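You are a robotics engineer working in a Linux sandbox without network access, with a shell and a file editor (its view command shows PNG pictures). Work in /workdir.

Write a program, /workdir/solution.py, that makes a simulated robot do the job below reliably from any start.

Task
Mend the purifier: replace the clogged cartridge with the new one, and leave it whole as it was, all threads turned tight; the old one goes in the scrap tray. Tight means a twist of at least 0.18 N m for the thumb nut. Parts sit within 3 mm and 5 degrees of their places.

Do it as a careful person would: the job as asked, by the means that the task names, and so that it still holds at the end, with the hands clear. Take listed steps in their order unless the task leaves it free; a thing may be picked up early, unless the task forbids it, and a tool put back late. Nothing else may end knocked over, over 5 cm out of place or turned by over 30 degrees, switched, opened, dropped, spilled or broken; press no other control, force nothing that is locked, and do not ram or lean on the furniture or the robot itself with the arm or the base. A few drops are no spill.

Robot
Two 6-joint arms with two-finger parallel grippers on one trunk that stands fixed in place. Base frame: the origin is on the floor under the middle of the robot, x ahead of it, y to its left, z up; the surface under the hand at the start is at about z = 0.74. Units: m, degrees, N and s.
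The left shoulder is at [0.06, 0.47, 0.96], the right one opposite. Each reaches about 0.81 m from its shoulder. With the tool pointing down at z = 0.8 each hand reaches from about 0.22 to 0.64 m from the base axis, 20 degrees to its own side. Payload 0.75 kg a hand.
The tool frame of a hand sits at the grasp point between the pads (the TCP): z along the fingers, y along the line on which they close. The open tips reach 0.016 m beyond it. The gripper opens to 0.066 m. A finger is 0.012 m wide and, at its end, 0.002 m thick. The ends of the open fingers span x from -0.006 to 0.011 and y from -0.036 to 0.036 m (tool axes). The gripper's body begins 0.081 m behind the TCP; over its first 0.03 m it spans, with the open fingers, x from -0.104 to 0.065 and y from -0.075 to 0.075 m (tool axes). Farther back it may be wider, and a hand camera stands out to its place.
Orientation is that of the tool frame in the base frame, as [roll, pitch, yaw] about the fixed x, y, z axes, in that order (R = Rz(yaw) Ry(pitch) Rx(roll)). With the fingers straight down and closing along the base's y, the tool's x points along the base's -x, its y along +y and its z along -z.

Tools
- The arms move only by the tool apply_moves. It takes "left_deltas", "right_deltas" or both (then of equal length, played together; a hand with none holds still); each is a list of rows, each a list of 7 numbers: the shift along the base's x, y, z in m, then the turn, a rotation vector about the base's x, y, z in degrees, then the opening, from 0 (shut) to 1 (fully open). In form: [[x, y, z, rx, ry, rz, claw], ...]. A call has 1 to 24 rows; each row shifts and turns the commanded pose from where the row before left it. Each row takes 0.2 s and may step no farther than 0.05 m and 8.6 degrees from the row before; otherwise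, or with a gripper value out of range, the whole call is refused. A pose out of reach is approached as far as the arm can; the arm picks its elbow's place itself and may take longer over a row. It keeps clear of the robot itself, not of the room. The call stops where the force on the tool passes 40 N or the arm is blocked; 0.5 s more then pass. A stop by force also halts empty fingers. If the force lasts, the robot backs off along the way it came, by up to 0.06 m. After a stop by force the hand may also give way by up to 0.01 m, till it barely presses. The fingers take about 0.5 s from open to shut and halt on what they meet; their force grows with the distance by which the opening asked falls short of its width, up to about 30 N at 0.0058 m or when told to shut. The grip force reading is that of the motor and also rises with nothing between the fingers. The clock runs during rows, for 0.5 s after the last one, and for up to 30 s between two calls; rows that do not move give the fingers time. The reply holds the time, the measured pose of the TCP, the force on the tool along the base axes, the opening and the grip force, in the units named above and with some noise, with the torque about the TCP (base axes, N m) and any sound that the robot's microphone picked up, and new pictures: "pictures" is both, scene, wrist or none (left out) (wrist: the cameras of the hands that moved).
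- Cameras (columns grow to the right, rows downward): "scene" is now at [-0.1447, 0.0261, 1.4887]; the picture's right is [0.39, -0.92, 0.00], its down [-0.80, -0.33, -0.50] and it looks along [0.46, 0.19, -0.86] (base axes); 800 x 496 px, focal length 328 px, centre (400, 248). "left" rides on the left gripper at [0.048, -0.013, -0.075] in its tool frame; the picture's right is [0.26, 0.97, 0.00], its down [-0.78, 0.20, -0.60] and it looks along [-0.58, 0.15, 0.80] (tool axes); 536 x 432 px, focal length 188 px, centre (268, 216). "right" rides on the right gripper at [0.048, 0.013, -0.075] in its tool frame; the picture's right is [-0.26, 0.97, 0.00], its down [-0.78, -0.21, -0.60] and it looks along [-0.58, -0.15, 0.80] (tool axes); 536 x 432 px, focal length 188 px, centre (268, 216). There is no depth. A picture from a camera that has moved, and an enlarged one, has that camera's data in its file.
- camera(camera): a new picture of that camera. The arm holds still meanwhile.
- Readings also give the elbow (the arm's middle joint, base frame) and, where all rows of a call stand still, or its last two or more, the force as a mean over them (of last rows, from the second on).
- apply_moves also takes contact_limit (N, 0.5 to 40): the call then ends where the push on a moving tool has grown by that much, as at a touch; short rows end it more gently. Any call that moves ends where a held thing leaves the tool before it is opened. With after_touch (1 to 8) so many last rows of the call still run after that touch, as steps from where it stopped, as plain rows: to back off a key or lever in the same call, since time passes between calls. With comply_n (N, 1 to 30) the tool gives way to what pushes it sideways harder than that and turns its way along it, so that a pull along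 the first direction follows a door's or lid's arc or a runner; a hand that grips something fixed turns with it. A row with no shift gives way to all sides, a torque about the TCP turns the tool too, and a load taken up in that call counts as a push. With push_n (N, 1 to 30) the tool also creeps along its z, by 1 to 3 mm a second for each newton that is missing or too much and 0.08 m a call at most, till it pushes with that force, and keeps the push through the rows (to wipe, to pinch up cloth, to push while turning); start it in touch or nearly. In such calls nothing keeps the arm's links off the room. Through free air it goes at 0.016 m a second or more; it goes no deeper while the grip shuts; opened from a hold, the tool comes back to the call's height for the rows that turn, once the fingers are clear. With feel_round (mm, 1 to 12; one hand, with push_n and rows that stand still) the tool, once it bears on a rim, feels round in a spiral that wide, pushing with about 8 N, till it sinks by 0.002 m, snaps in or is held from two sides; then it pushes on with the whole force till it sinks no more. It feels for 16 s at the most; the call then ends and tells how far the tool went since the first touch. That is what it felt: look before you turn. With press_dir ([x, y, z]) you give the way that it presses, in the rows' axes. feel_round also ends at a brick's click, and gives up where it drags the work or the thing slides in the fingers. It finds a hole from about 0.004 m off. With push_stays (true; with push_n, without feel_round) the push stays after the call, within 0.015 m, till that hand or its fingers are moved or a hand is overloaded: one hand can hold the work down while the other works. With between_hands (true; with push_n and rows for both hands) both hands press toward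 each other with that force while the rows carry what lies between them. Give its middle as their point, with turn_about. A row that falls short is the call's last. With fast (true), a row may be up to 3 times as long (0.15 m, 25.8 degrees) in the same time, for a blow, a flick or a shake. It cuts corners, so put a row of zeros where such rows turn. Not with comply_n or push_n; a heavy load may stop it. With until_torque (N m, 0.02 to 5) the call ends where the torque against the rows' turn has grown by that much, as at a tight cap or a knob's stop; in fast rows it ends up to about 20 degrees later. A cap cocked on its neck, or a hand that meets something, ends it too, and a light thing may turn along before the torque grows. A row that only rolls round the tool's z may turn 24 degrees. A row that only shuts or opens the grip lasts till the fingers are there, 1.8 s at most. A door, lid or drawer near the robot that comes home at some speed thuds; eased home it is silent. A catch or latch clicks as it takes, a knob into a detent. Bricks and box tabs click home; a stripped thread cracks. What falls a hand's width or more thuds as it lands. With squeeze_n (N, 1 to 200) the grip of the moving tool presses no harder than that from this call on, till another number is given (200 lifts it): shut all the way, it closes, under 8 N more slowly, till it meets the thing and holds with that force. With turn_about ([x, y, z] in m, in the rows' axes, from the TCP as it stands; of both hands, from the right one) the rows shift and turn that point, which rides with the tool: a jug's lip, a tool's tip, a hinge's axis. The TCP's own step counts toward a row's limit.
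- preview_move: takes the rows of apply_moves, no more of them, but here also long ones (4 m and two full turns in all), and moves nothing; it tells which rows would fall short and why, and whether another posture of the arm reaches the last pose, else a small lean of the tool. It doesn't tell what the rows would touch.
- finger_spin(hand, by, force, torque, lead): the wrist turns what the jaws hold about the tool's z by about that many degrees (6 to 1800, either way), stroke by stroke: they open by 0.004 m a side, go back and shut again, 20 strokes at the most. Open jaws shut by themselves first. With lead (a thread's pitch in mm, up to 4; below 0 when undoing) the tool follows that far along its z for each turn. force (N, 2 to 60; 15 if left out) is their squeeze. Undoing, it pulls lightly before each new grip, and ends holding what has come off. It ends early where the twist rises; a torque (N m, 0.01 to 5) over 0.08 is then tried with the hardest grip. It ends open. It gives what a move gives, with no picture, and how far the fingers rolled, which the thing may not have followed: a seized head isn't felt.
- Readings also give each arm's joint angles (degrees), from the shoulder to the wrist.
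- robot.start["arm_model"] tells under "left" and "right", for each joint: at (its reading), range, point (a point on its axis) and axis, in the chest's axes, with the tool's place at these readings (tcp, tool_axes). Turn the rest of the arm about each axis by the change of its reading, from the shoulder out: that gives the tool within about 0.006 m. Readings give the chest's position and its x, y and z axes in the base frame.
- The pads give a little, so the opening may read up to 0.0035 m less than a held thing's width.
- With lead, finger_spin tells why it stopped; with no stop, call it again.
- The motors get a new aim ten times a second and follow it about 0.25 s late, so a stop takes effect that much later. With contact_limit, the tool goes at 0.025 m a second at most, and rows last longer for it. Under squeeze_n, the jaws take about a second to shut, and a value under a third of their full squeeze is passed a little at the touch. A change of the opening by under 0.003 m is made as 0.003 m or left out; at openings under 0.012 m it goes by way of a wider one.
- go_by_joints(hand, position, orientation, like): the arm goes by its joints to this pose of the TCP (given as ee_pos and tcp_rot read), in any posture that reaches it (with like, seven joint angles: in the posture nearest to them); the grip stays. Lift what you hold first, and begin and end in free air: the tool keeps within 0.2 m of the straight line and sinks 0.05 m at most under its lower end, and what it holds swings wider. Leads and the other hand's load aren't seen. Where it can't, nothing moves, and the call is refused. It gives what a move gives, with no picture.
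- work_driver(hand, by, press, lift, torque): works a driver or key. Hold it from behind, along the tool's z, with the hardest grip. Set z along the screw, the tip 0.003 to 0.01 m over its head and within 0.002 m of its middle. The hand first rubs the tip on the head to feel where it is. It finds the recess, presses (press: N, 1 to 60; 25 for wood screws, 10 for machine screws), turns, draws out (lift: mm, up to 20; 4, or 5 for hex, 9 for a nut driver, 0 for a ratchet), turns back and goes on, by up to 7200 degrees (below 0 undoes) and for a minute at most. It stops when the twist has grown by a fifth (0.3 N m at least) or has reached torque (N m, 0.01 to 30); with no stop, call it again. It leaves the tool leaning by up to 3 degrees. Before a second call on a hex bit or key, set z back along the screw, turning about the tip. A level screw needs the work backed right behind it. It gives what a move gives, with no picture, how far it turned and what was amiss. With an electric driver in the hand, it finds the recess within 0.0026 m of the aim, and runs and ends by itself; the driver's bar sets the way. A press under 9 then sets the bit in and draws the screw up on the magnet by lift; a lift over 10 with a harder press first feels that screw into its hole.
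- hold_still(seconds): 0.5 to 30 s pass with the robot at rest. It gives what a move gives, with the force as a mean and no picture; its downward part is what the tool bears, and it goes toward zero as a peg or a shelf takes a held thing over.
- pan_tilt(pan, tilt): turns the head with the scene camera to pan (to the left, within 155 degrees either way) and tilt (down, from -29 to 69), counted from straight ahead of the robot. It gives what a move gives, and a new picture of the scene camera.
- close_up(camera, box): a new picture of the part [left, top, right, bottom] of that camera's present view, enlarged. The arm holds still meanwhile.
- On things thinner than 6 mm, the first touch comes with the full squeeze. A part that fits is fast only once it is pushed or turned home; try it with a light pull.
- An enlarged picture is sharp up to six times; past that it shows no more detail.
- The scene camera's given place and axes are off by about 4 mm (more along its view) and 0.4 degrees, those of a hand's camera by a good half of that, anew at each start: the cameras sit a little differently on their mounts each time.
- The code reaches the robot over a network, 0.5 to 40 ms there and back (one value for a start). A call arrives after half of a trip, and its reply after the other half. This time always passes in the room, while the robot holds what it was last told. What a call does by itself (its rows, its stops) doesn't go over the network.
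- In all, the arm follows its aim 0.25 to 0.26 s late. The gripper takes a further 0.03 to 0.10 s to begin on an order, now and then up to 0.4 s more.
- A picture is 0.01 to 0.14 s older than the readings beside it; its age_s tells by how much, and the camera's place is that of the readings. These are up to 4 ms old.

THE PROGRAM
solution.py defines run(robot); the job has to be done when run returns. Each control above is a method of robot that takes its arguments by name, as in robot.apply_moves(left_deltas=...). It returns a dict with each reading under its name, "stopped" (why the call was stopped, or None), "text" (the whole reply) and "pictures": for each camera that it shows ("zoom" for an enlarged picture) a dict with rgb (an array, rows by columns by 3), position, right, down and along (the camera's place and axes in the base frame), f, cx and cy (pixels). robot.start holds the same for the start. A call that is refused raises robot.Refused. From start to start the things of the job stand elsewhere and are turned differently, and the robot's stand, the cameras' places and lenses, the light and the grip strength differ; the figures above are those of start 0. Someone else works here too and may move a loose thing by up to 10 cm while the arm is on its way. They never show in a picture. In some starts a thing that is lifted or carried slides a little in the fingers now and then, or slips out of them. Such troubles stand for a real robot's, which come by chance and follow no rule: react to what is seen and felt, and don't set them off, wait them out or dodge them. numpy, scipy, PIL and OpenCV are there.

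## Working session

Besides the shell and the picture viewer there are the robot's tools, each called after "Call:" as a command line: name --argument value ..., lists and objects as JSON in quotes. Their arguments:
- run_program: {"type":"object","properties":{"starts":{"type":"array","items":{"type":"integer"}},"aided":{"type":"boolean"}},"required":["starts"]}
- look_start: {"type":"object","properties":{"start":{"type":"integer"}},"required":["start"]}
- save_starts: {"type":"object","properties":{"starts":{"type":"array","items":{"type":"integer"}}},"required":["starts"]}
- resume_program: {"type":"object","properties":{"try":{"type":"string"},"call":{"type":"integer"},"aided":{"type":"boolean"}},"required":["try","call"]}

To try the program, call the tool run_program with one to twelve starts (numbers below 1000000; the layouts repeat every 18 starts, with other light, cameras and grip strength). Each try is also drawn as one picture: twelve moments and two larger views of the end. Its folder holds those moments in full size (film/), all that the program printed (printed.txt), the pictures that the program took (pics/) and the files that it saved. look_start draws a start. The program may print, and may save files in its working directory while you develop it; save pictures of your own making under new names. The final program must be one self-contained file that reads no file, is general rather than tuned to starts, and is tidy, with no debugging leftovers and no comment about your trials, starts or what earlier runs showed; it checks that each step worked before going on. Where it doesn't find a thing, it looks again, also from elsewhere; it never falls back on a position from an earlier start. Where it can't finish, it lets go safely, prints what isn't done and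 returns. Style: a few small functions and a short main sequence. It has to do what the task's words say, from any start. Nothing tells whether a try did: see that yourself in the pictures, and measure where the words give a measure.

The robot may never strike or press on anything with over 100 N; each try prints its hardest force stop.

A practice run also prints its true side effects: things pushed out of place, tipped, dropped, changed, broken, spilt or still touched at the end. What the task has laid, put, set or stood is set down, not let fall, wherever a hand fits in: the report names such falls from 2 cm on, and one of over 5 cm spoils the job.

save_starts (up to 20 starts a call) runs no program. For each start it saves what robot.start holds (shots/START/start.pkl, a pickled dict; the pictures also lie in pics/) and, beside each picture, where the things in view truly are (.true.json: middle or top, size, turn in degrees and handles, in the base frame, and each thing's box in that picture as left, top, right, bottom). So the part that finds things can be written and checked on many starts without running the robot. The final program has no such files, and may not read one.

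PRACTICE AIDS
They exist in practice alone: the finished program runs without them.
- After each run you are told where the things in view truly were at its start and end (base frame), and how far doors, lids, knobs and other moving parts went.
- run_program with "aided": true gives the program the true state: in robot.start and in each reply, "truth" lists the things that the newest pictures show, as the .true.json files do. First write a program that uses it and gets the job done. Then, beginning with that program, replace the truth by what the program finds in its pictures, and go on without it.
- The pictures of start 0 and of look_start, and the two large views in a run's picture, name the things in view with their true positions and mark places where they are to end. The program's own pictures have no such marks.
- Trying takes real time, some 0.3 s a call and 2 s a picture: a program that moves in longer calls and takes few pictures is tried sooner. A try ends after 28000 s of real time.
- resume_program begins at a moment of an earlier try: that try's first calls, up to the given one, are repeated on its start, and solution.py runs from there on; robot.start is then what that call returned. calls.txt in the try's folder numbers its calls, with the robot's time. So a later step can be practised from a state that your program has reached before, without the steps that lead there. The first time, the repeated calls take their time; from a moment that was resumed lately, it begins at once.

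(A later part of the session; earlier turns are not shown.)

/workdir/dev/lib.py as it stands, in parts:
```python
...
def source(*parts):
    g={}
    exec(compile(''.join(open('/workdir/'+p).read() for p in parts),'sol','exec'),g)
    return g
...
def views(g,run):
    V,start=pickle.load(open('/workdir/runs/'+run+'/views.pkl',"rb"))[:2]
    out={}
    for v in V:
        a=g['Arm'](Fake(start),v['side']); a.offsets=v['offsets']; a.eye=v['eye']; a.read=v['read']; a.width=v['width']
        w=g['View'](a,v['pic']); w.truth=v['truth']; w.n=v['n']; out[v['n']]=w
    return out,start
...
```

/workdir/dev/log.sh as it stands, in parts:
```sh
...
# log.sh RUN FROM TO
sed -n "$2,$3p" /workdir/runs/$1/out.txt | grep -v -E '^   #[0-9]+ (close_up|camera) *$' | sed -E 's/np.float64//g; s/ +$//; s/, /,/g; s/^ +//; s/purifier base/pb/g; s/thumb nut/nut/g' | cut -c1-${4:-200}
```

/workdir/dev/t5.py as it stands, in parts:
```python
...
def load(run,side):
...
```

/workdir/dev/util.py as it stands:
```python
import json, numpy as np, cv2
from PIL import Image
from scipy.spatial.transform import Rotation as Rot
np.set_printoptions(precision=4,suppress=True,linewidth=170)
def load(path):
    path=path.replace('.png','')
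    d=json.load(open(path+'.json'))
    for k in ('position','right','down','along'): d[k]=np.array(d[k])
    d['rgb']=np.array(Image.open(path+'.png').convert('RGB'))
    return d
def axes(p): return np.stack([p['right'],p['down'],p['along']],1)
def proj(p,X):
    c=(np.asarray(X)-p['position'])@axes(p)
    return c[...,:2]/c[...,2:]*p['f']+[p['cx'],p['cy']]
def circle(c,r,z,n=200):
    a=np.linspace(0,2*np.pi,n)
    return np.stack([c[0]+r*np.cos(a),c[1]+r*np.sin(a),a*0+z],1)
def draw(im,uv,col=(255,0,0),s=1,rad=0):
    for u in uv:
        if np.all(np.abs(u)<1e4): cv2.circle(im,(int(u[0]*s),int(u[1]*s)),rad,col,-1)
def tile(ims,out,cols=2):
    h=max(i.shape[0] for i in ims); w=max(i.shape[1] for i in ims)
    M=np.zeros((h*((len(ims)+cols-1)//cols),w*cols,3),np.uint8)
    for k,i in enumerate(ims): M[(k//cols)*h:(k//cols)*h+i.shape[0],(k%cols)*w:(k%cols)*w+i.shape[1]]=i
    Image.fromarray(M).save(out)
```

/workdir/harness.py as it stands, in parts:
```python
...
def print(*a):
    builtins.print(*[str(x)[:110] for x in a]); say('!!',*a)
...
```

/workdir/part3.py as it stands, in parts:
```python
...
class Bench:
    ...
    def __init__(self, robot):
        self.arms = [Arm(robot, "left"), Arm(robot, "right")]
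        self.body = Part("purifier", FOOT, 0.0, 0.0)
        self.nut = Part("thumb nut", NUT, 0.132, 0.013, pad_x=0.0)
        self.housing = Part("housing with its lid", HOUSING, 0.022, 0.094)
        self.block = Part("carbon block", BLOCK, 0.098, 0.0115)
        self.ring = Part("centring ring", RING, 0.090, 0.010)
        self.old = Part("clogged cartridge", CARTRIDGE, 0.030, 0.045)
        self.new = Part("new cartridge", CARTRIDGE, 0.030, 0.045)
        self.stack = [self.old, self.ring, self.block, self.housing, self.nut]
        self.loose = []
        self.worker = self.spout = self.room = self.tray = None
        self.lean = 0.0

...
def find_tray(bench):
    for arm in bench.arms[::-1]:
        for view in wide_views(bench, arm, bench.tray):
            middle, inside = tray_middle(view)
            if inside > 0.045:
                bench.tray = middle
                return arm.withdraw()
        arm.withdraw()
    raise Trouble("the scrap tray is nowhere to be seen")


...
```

```bash
cd /workdir && for s in 7 2 5; do echo "== $s"; grep -E "^< grip_nut|^> (unscrew|start_nut|tighten)" runs/010_start$s/out.txt | sed -E 's/np.float64//g; s/, /,/g; s/purifier base/pb/g; s/thumb nut/nut/g' | cut -c1-190; done; cat > dev/t10.py <<'E'
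from lib import *
g=source('part1.py','part2.py')
for run in ('011_start7','011_start4'):
    V,start,tape,F=pickle.load(open('/workdir/runs/'+run+'/views.pkl','rb'))
    k=[i for i,t in enumerate(tape) if t[0]=='go_by_joints']
    for i in (k[0],k[2]):
        print(run,i,tape[i-1][2]['clock'],tape[i][2]['clock'])
        p0=np.array(tape[i][2]['left_ee_pos'])
        for n,kw,r in tape[i:i+8]:
            print('  ',((np.array(r['left_ee_pos'])-p0)*1000).round(1),r['left_joint angles'])
E
cd dev && python t10.py
```

```text
== 7
> unscrew 
< grip_nut ([-0.0,0.3,-0.1],[1.5,-0.4,134.8],[('pb',[0.398,0.077,0.811],-118.0,0),('nut',[0.401,0.084,0.879],-118.0,0)])
< grip_nut ([0.9,-0.3,-0.3],[1.1,-0.5,135.9],[('pb',[0.397,0.078,0.811],-115.0,0),('nut',[0.4,0.085,0.881],-158.0,0)])
< grip_nut ([-0.3,-0.1,1.4],[0.8,0.0,136.5],[('pb',[0.397,0.078,0.811],-115.0,0),('nut',[0.4,0.085,0.882],159.0,0)])
< grip_nut ([1.7,-0.9,0.8],[1.0,-0.1,138.0],[('pb',[0.397,0.078,0.811],-115.0,0),('nut',[0.4,0.085,0.883],119.0,0)])
< grip_nut ([0.1,-0.1,1.1],[1.0,-0.4,139.1],[('pb',[0.397,0.078,0.811],-115.0,0),('nut',[0.4,0.085,0.884],78.0,0)])
< grip_nut ([0.2,0.1,0.3],[1.1,-0.8,139.7],[('pb',[0.391,0.082,0.811],-118.0,0),('nut',[0.395,0.089,0.885],34.0,0)])
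< grip_nut ([0.1,0.4,0.7],[-1.0,0.9,140.2],[('pb',[0.384,0.089,0.811],-120.0,0),('nut',[0.388,0.096,0.886],-40.0,0)])
> start_nut  nut
> tighten 
< grip_nut ([0.6,0.4,-1.6],[-1.4,-1.7,142.5],[('pb',[0.382,0.09,0.811],-122.0,0),('nut',[0.386,0.096,0.886],-41.0,0)])
< grip_nut ([-0.0,-0.0,-0.8],[0.6,-1.1,139.5],[('pb',[0.375,0.092,0.811],-128.0,0),('nut',[0.38,0.098,0.885],2.0,0)])
< grip_nut ([0.4,1.0,0.5],[0.5,-0.9,139.7],[('pb',[0.369,0.094,0.811],-136.0,0),('nut',[0.374,0.099,0.884],48.0,0)])
< grip_nut ([0.7,-0.3,0.0],[0.2,-0.7,137.9],[('pb',[0.362,0.096,0.811],-143.0,0),('nut',[0.368,0.1,0.883],90.0,0)])
< grip_nut ([0.8,0.1,0.1],[0.5,-0.6,137.1],[('pb',[0.359,0.097,0.811],-147.0,0),('nut',[0.365,0.101,0.882],137.0,0)])
< grip_nut ([0.9,-0.4,1.8],[1.3,-0.3,136.0],[('pb',[0.355,0.098,0.811],-151.0,0),('nut',[0.361,0.102,0.88],179.0,0)])
< grip_nut ([0.6,0.1,-0.5],[1.5,-0.4,135.0],[('pb',[0.355,0.098,0.811],-150.0,0),('nut',[0.361,0.102,0.879],-130.0,0)])
== 2
> unscrew 
< grip_nut ([0.4,-0.5,0.4],[0.4,1.0,134.3],[('pb',[0.378,-0.032,0.811],-63.0,0),('nut',[0.374,-0.025,0.88],-63.0,0)])
< grip_nut ([0.7,0.3,1.8],[0.6,1.5,136.3],[('pb',[0.379,-0.032,0.811],-58.0,0),('nut',[0.375,-0.026,0.881],-103.0,0)])
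< grip_nut ([0.5,0.2,-1.3],[1.2,1.9,136.9],[('pb',[0.381,-0.032,0.811],-55.0,0),('nut',[0.377,-0.026,0.882],-149.0,0)])
< grip_nut ([0.5,0.2,1.8],[0.1,1.1,138.8],[('pb',[0.384,-0.033,0.811],-53.0,0),('nut',[0.38,-0.027,0.883],170.0,0)])
< grip_nut ([0.8,2.2,3.3],[0.6,0.7,139.6],[('pb',[0.387,-0.033,0.811],-50.0,0),('nut',[0.382,-0.027,0.884],129.0,0)])
< grip_nut ([0.5,-0.3,-0.3],[0.3,1.0,140.2],[('pb',[0.386,-0.034,0.811],-50.0,0),('nut',[0.382,-0.028,0.885],108.0,0)])
> unscrew 
< grip_nut ([0.8,0.4,0.3],[1.0,1.2,141.6],[('pb',[0.381,-0.038,0.811],-46.0,0),('nut',[0.376,-0.032,0.886],-38.0,0)])
< grip_nut ([0.5,-0.6,-1.3],[1.2,1.2,142.1],[('pb',[0.383,-0.038,0.811],-44.0,0),('nut',[0.377,-0.032,0.887],-78.0,0)])
> start_nut  nut
> tighten 
< grip_nut ([1.2,-1.0,0.8],[2.3,0.5,140.8],[('pb',[0.383,-0.038,0.811],-44.0,0),('nut',[0.377,-0.032,0.886],-85.0,0)])
< grip_nut ([1.2,-1.4,-0.9],[0.9,0.6,139.1],[('pb',[0.383,-0.037,0.811],-44.0,0),('nut',[0.377,-0.032,0.885],-43.0,0)])
< grip_nut ([1.8,0.0,0.4],[1.7,1.0,139.2],[('pb',[0.382,-0.039,0.811],-45.0,0),('nut',[0.377,-0.033,0.884],-2.0,0)])
< grip_nut ([1.1,-1.0,-0.4],[2.1,1.0,138.2],[('pb',[0.382,-0.039,0.811],-45.0,0),('nut',[0.377,-0.033,0.883],45.0,0)])
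< grip_nut ([0.5,-0.5,0.0],[1.9,0.7,136.7],[('pb',[0.382,-0.039,0.811],-45.0,0),('nut',[0.377,-0.033,0.881],86.0,0)])
< grip_nut ([0.8,-0.8,-0.3],[2.4,0.7,135.9],[('pb',[0.382,-0.039,0.811],-45.0,0),('nut',[0.377,-0.033,0.88],124.0,0)])
== 5
> unscrew 
< grip_nut ([-1.9,-1.3,-1.2],[1.5,-0.4,135.1],[('pb',[0.358,0.121,0.811],-131.0,0),('nut',[0.363,0.127,0.879],-131.0,0)])
< grip_nut ([-2.0,-1.4,-0.4],[1.5,-0.4,136.4],[('pb',[0.358,0.121,0.811],-131.0,0),('nut',[0.363,0.127,0.881],-174.0,0)])
< grip_nut ([-1.3,-1.5,0.7],[1.0,-0.9,137.1],[('pb',[0.358,0.121,0.811],-131.0,0),('nut',[0.363,0.127,0.882],145.0,0)])
< grip_nut ([-2.2,-0.8,-0.2],[1.1,-0.9,138.9],[('pb',[0.358,0.121,0.811],-131.0,0),('nut',[0.363,0.127,0.883],104.0,0)])
< grip_nut ([-1.0,-1.6,-0.0],[1.5,-0.4,140.1],[('pb',[0.354,0.125,0.811],-132.0,0),('nut',[0.359,0.131,0.884],61.0,0)])
< grip_nut ([-1.6,-1.4,-0.1],[1.5,-0.5,141.0],[('pb',[0.348,0.13,0.811],-134.0,0),('nut',[0.354,0.136,0.885],18.0,0)])
< grip_nut ([-1.5,-1.0,-0.3],[1.2,-0.2,141.7],[('pb',[0.344,0.135,0.811],-136.0,0),('nut',[0.35,0.14,0.886],-26.0,0)])
> start_nut  nut
> tighten 
< grip_nut ([-0.4,-0.4,-0.4],[1.0,-1.3,141.1],[('pb',[0.344,0.14,0.811],-129.0,0),('nut',[0.349,0.146,0.886],-19.0,0)])
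< grip_nut ([-0.7,-0.0,-1.4],[1.2,-2.0,140.6],[('pb',[0.344,0.141,0.811],-131.0,0),('nut',[0.348,0.147,0.885],21.0,0)])
< grip_nut ([-0.8,-0.8,1.3],[0.4,-1.7,139.6],[('pb',[0.341,0.142,0.811],-135.0,0),('nut',[0.346,0.148,0.884],64.0,0)])
< grip_nut ([-1.1,-0.2,-0.3],[0.8,-1.9,138.3],[('pb',[0.341,0.143,0.811],-137.0,0),('nut',[0.346,0.148,0.883],107.0,0)])
< grip_nut ([-0.9,-0.3,1.7],[0.9,-2.0,137.1],[('pb',[0.338,0.144,0.811],-140.0,0),('nut',[0.344,0.149,0.881],149.0,0)])
< grip_nut ([-0.9,-0.9,1.0],[0.6,-1.8,136.3],[('pb',[0.337,0.145,0.811],-142.0,0),('nut',[0.343,0.149,0.88],-165.0,0)])
011_start7 8 11.8 12.6
   [0. 0. 0.] [44.9, 19.4, 0.0, 69.7, -0.1, 91.0, 0.0]
   [0.2 0.1 0.2] [44.9, 19.4, 0.0, 69.7, -0.2, 90.9, -159.8]
   [ 0.4 -0.1  0.5] [44.9, 19.4, 0.0, 69.6, -0.3, 90.9, -80.5]
   [-0.2 -0.5  0.6] [44.9, 19.4, 0.0, 69.6, -0.1, 91.0, -0.7]
   [-0.5 -0.9  0.7] [44.9, 19.4, 0.0, 69.6, 0.1, 91.0, 79.1]
   [ 0.9 -1.   0.7] [44.9, 19.4, 0.0, 69.6, -0.1, 90.7, 159.6]
   [-0.3  0.1  2.7] [44.9, 19.4, 0.0, 69.2, 0.0, 91.5, 0.3]
   [ 0.8 -1.   2.7] [44.9, 19.4, 0.0, 69.2, 0.0, 91.1, 0.1]
011_start7 30 42.7 43.5
   [0. 0. 0.] [40.2, 13.7, 0.0, 70.5, -0.1, 97.1, -4.5]
   [ -2.6 -47.3 -28. ] [44.8, 18.5, 0.0, 68.8, 0.4, 92.3, -0.3]
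   [ -1.3 -48.9 -28.1] [44.8, 18.5, 0.0, 68.8, 0.4, 91.7, -159.8]
   [ -1.2 -49.1 -28.2] [44.8, 18.5, 0.0, 68.8, 0.4, 91.6, -80.4]
   [ -1.6 -48.9 -28.2] [44.8, 18.5, 0.0, 68.8, 0.5, 91.8, -0.2]
   [ -1.4 -49.9 -28.3] [44.8, 18.5, 0.0, 68.8, 0.7, 91.5, 79.8]
   [ -0.4 -50.4 -28.5] [44.8, 18.5, 0.0, 68.8, 0.6, 91.2, 159.4]
   [ -1.9 -49.5 -28.8] [44.8, 18.6, 0.0, 68.8, 0.7, 91.7, 0.4]
011_start4 8 11.9 12.7
   [0. 0. 0.] [44.9, 19.5, 0.0, 69.5, 0.0, 91.0, 0.0]
   [-0.2  0.1  0.2] [44.9, 19.5, 0.0, 69.4, 0.0, 91.0, -159.9]
   [0.2 0.1 0.1] [44.9, 19.5, 0.0, 69.5, -0.1, 91.0, -80.6]
   [-0.4 -0.1  0.3] [45.0, 19.5, 0.0, 69.4, 0.0, 91.1, -0.3]
   [-0.5 -0.4  0.3] [44.9, 19.5, 0.0, 69.4, 0.2, 91.0, 79.3]
   [ 0.2 -0.5  0. ] [44.9, 19.5, 0.0, 69.5, 0.0, 90.8, 159.5]
   [-0.9 -0.1  1. ] [44.9, 19.5, 0.0, 69.3, 0.2, 91.4, 0.0]
   [-0.8 -0.2  1. ] [44.9, 19.5, 0.0, 69.3, 0.2, 91.3, -0.1]
011_start4 30 42.9 43.8
   [0. 0. 0.] [40.2, 13.8, 0.0, 70.5, 0.0, 97.2, -4.6]
   [ -2.2 -45.  -27.4] [44.7, 18.2, 0.0, 69.3, 0.1, 92.0, -0.6]
   [ -1.4 -47.4 -27.4] [44.8, 18.3, 0.0, 69.3, 0.2, 91.4, -159.8]
   [ -1.5 -47.4 -27.4] [44.8, 18.3, 0.0, 69.3, 0.2, 91.5, -80.4]
   [ -1.5 -47.8 -27.6] [44.8, 18.3, 0.0, 69.2, 0.3, 91.5, -0.3]
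   [ -1.3 -48.6 -27.7] [44.8, 18.4, 0.0, 69.2, 0.4, 91.3, 79.3]
   [ -0.5 -48.4 -27.9] [44.8, 18.4, 0.0, 69.2, 0.2, 91.1, 159.5]
   [ -2.2 -47.8 -27.8] [44.8, 18.5, 0.0, 69.0, 0.5, 91.9, 0.2]
```

```bash
cd /workdir && cat > dev/t11.py <<'E'
import re,sys
for run in sys.argv[1:]:
    L=open('/workdir/runs/'+run+'/out.txt').read().split('\n'); cur=None; ctx=''
    for l in L:
        if l.startswith(('> thread','> set_down','> start_nut')): ctx=l
        if l.startswith('> lower'): cur=[]
        elif l.startswith('< lower'):
            print(run[4:],ctx[2:22].strip(),' '.join(cur[-9:]),'|',l[8:30]); cur=None
        elif cur is not None:
            m=re.search(r'p=\[(.*?)\] F=\[(.*?)\]',l)
            if m: cur.append('%.1f:%s'%(float(m[1].split(',')[2]),m[2].split(',')[2].strip()))
E
python dev/t11.py 010_start7 010_start2 010_start5 | sed 's/np.float64//'; python - <<'E'
import re,numpy as np
for s in (3,4,7):
    L=open(f'/workdir/runs/011_start{s}/out.txt').read().split('\n'); out=[];cur=[]
    for l in L:
        m=re.search(r'F=\[(.*?)\]',l)
        if m: cur.append([float(x) for x in m[1].split(',')])
        if l.startswith('DESC'): a=np.array(cur[-11:])[:,2]; out.append((a.min(),a.max()))
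    print(s,[(float(a),float(b)) for a,b in out[3:6]])
E
```

```text
start7 set_down  left 25.5:1.3 23.9:10.0 23.2:20.7 | (1.2, [370.0, 320.0, 0
start7 set_down  left 107.6:0.9 104.4:7.7 104.2:15.9 | (1.4, [300.0, 180.0, 0
start7 set_down  left 24.5:2.2 20.6:1.6 19.7:20.4 | (-0.3, [290.0, 310.0, 
start7 set_down  left 43.1:1.7 39.7:4.5 39.4:21.0 | (-0.5, [290.7, 309.8, 
start7 set_down  right 63.5:1.3 61.3:7.1 61.0:11.9 | (3.0, [460.0, -345.0, 
start7 thread  new cartridg 183.3:1.7 179.5:2.2 176.0:2.1 171.3:1.7 167.9:2.3 163.3:1.3 160.0:1.3 156.0:1.7 155.0:1.9 | (72.6, [385.7, 86.8, 2
start7 thread  new cartridg 84.5:11.3 | (2.2, [385.7, 86.5, 28
start7 thread  centring rin 163.8:1.5 161.9:7.3 | (52.9, [385.6, 86.4, 8
start7 thread  centring rin 110.7:8.9 | (1.7, [385.6, 86.1, 88
start7 thread  carbon block 149.4:1.0 145.2:1.3 141.0:1.8 136.7:1.2 132.7:2.0 129.0:2.2 125.2:1.6 121.5:1.8 119.7:11.1 | (1.8, [385.7, 86.9, 96
start7 thread  housing with 152.5:-0.8 149.4:-0.1 | (25.4, [385.5, 86.8, 2
start7 thread  housing with 134.7:18.2 | (10.8, [389.3, 79.4, 2
start7 thread  housing with 132.9:8.1 | (9.0, [390.5, 80.7, 20
start7 thread  housing with 133.1:18.6 | (9.2, [390.7, 77.7, 20
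start7 thread  housing with 124.4:1.1 124.4:6.6 123.7:15.8 | (-0.2, [387.1, 86.8, 2
start7 start_nut  thumb nut 164.9:3.4 164.8:11.7 | (0.6, [383.4, 86.8, 14
start2 set_down  right 57.5:1.6 55.2:19.6 52.1:19.3 50.2:25.8 | (-4.0, [300.0, -390.0,
start2 set_down  right 26.0:2.0 24.2:12.2 22.2:19.9 | (1.0, [380.0, -470.0, 
start2 set_down  right 104.0:0.8 102.2:13.3 102.3:24.7 | (2.0, [300.0, -290.0, 
start2 set_down  right 23.8:2.6 20.5:8.8 19.2:23.9 | (-0.8, [310.0, -510.0,
start2 set_down  right 44.6:1.6 41.3:8.6 40.5:24.0 | (-0.5, [312.1, -510.9,
start2 set_down  right 60.7:1.4 58.1:10.6 57.8:18.1 | (1.9, [410.0, -300.0, 
start2 thread  new cartridg 188.9:1.4 182.5:4.9 180.7:0.6 173.3:2.1 169.6:-0.6 164.2:0.5 161.0:1.8 160.4:-0.2 158.0:1.5 | (75.1, [388.4, -40.4, 
start2 thread  new cartridg 129.6:5.5 | (46.8, [388.2, -39.3, 
start2 thread  new cartridg 85.6:14.0 | (2.7, [387.4, -39.5, 2
start2 thread  centring rin 164.1:1.6 162.5:6.5 | (53.0, [387.1, -39.5, 
start2 thread  centring rin 111.3:6.7 | (1.8, [387.0, -39.7, 8
start2 thread  carbon block 146.9:1.9 141.0:2.9 139.3:1.6 133.2:1.2 131.9:1.4 124.4:2.4 124.1:-0.3 120.3:9.5 120.1:15.9 | (1.9, [387.6, -39.8, 9
start2 thread  housing with 146.2:-2.0 145.8:0.9 142.5:1.2 | (17.3, [388.9, -40.2, 
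start2 thread  housing with 128.2:10.8 | (3.0, [389.3, -39.5, 2
start2 thread  housing with 127.7:7.5 | (2.5, [388.0, -40.9, 2
start2 start_nut  thumb nut 170.0:0.5 166.6:12.7 | (-0.6, [387.7, -37.1, 
start5 set_down  left 28.6:2.1 24.4:1.2 22.6:20.4 19.6:20.7 15.7:19.6 | (-9.9, [300.0, 370.0, 
start5 set_down  left 106.8:0.7 104.1:-0.6 103.2:13.0 | (1.7, [250.0, 60.0, 0.
start5 set_down  left 26.3:2.0 21.3:1.8 20.2:24.3 17.5:25.2 | (-4.0, [250.0, 300.0, 
start5 set_down  left 44.3:1.4 40.0:1.6 38.5:22.0 38.1:35.5 | (-1.2, [253.6, 299.2, 
start5 set_down  right 61.6:1.2 56.7:3.7 56.6:10.3 56.1:19.8 | (-0.1, [365.0, -255.0,
start5 thread  new cartridg 108.7:0.5 104.9:1.6 101.7:1.8 96.8:1.3 92.7:1.2 88.9:1.4 84.9:2.1 84.5:8.8 84.5:19.4 | (2.6, [347.1, 138.1, 2
start5 thread  centring rin 139.6:1.4 135.9:2.1 131.6:1.2 127.7:2.3 123.1:1.6 119.6:2.2 116.3:1.4 113.6:3.8 111.9:12.4 | (1.9, [347.6, 138.1, 8
start5 thread  carbon block 163.4:1.2 163.1:13.5 | (44.5, [347.6, 138.5, 
start5 thread  carbon block 120.2:9.7 | (1.6, [348.0, 137.7, 9
start5 thread  housing with 151.0:1.5 146.8:0.5 142.9:0.9 138.5:0.9 136.9:-0.9 129.4:0.9 127.6:-1.8 127.4:16.1 | (2.3, [347.3, 137.4, 2
start5 start_nut  thumb nut 164.0:5.1 163.9:13.7 | (-1.3, [348.2, 141.1, 
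3 [(0.5, 2.4), (-1.9, 2.7), (0.3, 2.2)]
4 [(0.5, 3.2), (1.1, 2.7), (0.3, 2.4)]
7 [(0.6, 2.5), (1.0, 3.1), (1.3, 2.7)]
```

```bash
cd /workdir && cat > dev/moved.py <<'E'
# moved.py RUN... : truth track of each thing (aided runs)
from lib import *
for run in sys.argv[1:]:
    V,start,tape,F=pickle.load(open('/workdir/runs/'+run+'/views.pkl','rb')); last={}
    print(run)
    for i,(n,kw,r) in enumerate(tape):
        for t in r.get('truth') or []:
            c=t.get('centre')
            if c is None: continue
            if t['name'] in last and np.linalg.norm(np.subtract(c,last[t['name']][1]))>0.02 and t['name'] in('new cartridge','scrap tray','purifier base'):
                print('  ',t['name'],last[t['name']],'->',i,r['clock'],c,'L',r.get('left_ee_pos'),'R',r.get('right_ee_pos'))
            last[t['name']]=(i,c,t.get('yaw'))
    print('  ',sorted(last))
E
cd dev && python moved.py 010_start2 | cut -c1-230 | head -12; cd ..; ls runs/010_start2; grep -n -E "^(> |!!)" runs/010_start2/out.txt | grep -v -E "grip_nut|lower|see_held|close_on|free_spot|tray_mid" | head -60 | tr '\n' ';' ; python - <<'E'
import pickle
s=pickle.load(open('/workdir/shots/0/start.pkl','rb')); print(s['arm_model']['left']['range'])
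E
grep -A3 "^< close_on" runs/010_start7/out.txt | grep -E "#[0-9]+ t=" | cut -c1-120 | head -20
```

```text
010_start2
   new cartridge (67, [0.477, 0.299, 0.78], 62.0) -> 68 77.7 [0.477, 0.299, 0.809] L [0.4791, 0.2991, 0.834] R [0.2723, -0.3327, 1.0632]
   new cartridge (70, [0.478, 0.299, 0.81], 62.0) -> 71 80.8 [0.477, 0.299, 0.934] L [0.4787, 0.3, 0.959] R [0.2737, -0.3325, 1.058]
   new cartridge (71, [0.477, 0.299, 0.934], 62.0) -> 72 85.8 [0.306, 0.001, 1.03] L [0.3104, 0.0261, 1.0369] R [0.2736, -0.3325, 1.0579]
   new cartridge (84, [0.308, 0.003, 1.03], -3.0) -> 85 111.6 [0.3, -0.381, 0.936] L [0.2738, 0.344, 1.0632] R [0.2978, -0.3797, 0.9599]
   new cartridge (85, [0.3, -0.381, 0.936], 25.0) -> 86 113.1 [0.299, -0.382, 0.801] L [0.2734, 0.3442, 1.0627] R [0.2986, -0.3825, 0.8254]
   new cartridge (87, [0.299, -0.382, 0.801], 26.0) -> 88 114.7 [0.296, -0.383, 0.776] L [0.2733, 0.3442, 1.0626] R [0.2954, -0.3848, 0.8009]
   new cartridge (304, [0.295, -0.384, 0.77], 31.0) -> 305 397.0 [0.35, -0.371, 0.77] L [0.2753, 0.3392, 1.1035] R [0.2971, -0.3866, 0.8285]
   new cartridge (324, [0.351, -0.371, 0.77], 31.0) -> 325 418.6 [0.352, -0.371, 0.803] L [0.2721, 0.3422, 1.1074] R [0.3523, -0.3705, 0.8275]
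   new cartridge (325, [0.352, -0.371, 0.803], 31.0) -> 326 420.1 [0.349, -0.371, 0.936] L [0.2721, 0.3422, 1.1075] R [0.3479, -0.369, 0.9609]
   new cartridge (326, [0.349, -0.371, 0.936], 31.0) -> 327 423.3 [0.376, -0.034, 0.931] L [0.2722, 0.3422, 1.1076] R [0.378, -0.0373, 0.9542]
   new cartridge (345, [0.378, -0.032, 0.872], -38.0) -> 346 442.1 [0.378, -0.032, 0.844] L [0.2724, 0.342, 1.1078] R [0.38, -0.0365, 0.8673]
calls.txt
film
film.png
out.txt
pics
printed.txt
solution.py
views.pkl
1:> survey ;4:> calibrate_camera left;7:> calibrate_camera right;10:> find  purifier;20:> calibrate  left;45:> calibrate  right;76:> find_tray ;86:> find  new cartridge;134:> pick  left new cartridge;149:> hand_over  left;173:> set_down  right ;198:> unscrew ;293:!! Trying again: the fingers missed the thumb nut;294:> recover  thumb nut;299:> unscrew ;333:> set_down  right ;352:> pick  right housing with its lid;367:> set_down  right ;385:> pick  right carbon block;400:> set_down  right ;418:> pick  right centring ring;433:> set_down  right ;451:> pick  right clogged cartridge;466:> scrap  clogged cartridge;480:> set_down  right ;499:> pick  right new cartridge;508:> find  new cartridge;522:!! Trying again: the new cartridge was not where it had been;523:> recover  new cartridge;528:> pick  right new cartridge;543:> thread  new cartridge;544:> over_rod   ;586:> pick  right centring ring;602:> thread  centring ring;603:> over_rod   ;632:> pick  right carbon block;648:> thread  carbon block;649:> over_rod   ;685:> pick  right housing with its lid;700:> thread  housing with its lid;701:> over_rod   ;735:> pick  right thumb nut;751:> start_nut  thumb nut;752:> over_rod   ;773:> tighten ;[[-175.0, 175.0], [-104.0, 70.0], [0.0, 0.0], [2.0, 178.0], [-175.0, 175.0], [-105.0, 126.0], [-175.0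, 175.0]]
   #134 t=173.8 l p=[388.7, 86.3, 251.0] F=[-2.0, 1.9, -2.5] Mz=0.0 j4=58.2 j7=-2.3 w=0.0568     
   #135 t=174.8 l p=[388.6, 86.8, 266.9] F=[-4.8, 5.0, -4.1] Mz=-0.01 j4=54.9 j7=-2.5 w=0.0568     
   #156 t=197.1 l p=[387.6, 85.2, 169.6] F=[0.1, -0.3, -3.5] Mz=0.0 j4=70.8 j7=-2.0 w=0.0382     
   #157 t=198.0 l p=[387.1, 85.3, 183.4] F=[0.0, -0.9, -3.3] Mz=-0.02 j4=69.0 j7=-2.0 w=0.0382     
   #178 t=222.9 l p=[388.2, 84.9, 167.3] F=[-0.9, -0.8, -2.8] Mz=-0.04 j4=70.7 j7=-2.4 w=0.0322     
   #179 t=223.8 l p=[387.6, 84.9, 182.7] F=[-0.4, 0.5, -2.0] Mz=-0.01 j4=69.1 j7=-2.5 w=0.0322     
   #200 t=250.7 l p=[386.8, 85.6, 201.5] F=[0.6, -0.2, -2.7] Mz=0.01 j4=66.9 j7=-2.1 w=0.0375     
   #214 t=271.0 l p=[312.8, 23.2, 294.7] F=[1.8, -0.4, -2.7] Mz=-0.03 j4=118.6 j7=-55.0 w=0.066     
   #215 t=272.9 l p=[310.7, 92.1, 295.8] F=[3.3, -3.1, -2.7] Mz=0.12 j4=128.7 j7=-55.6 w=0.066     
   #216 t=278.3 l p=[280.7, 340.0, 321.5] F=[3.5, -1.6, 3.4] Mz=-0.01 j4=111.3 j7=29.7 w=0.066     
   #246 t=313.8 l p=[458.7, 262.6, 92.9] F=[-0.2, -0.7, -4.0] Mz=0.0 j4=94.6 j7=-2.2 w=0.038     
   #284 t=358.8 l p=[299.1, 307.5, 73.6] F=[-1.1, -0.9, -3.8] Mz=-0.04 j4=134.1 j7=27.6 w=0.0327     
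   #312 t=391.7 l p=[296.6, 307.2, 53.4] F=[-0.2, -0.4, -3.2] Mz=-0.04 j4=135.2 j7=27.3 w=0.038     
   #348 t=425.3 l p=[303.0, 178.6, 134.6] F=[0.1, -0.2, -3.6] Mz=0.02 j4=110.0 j7=-2.2 w=0.0568     
   #384 t=525.2 l p=[374.6, 317.4, 57.3] F=[0.7, -0.6, -3.4] Mz=0.01 j4=121.5 j7=-2.4 w=0.0262     
```

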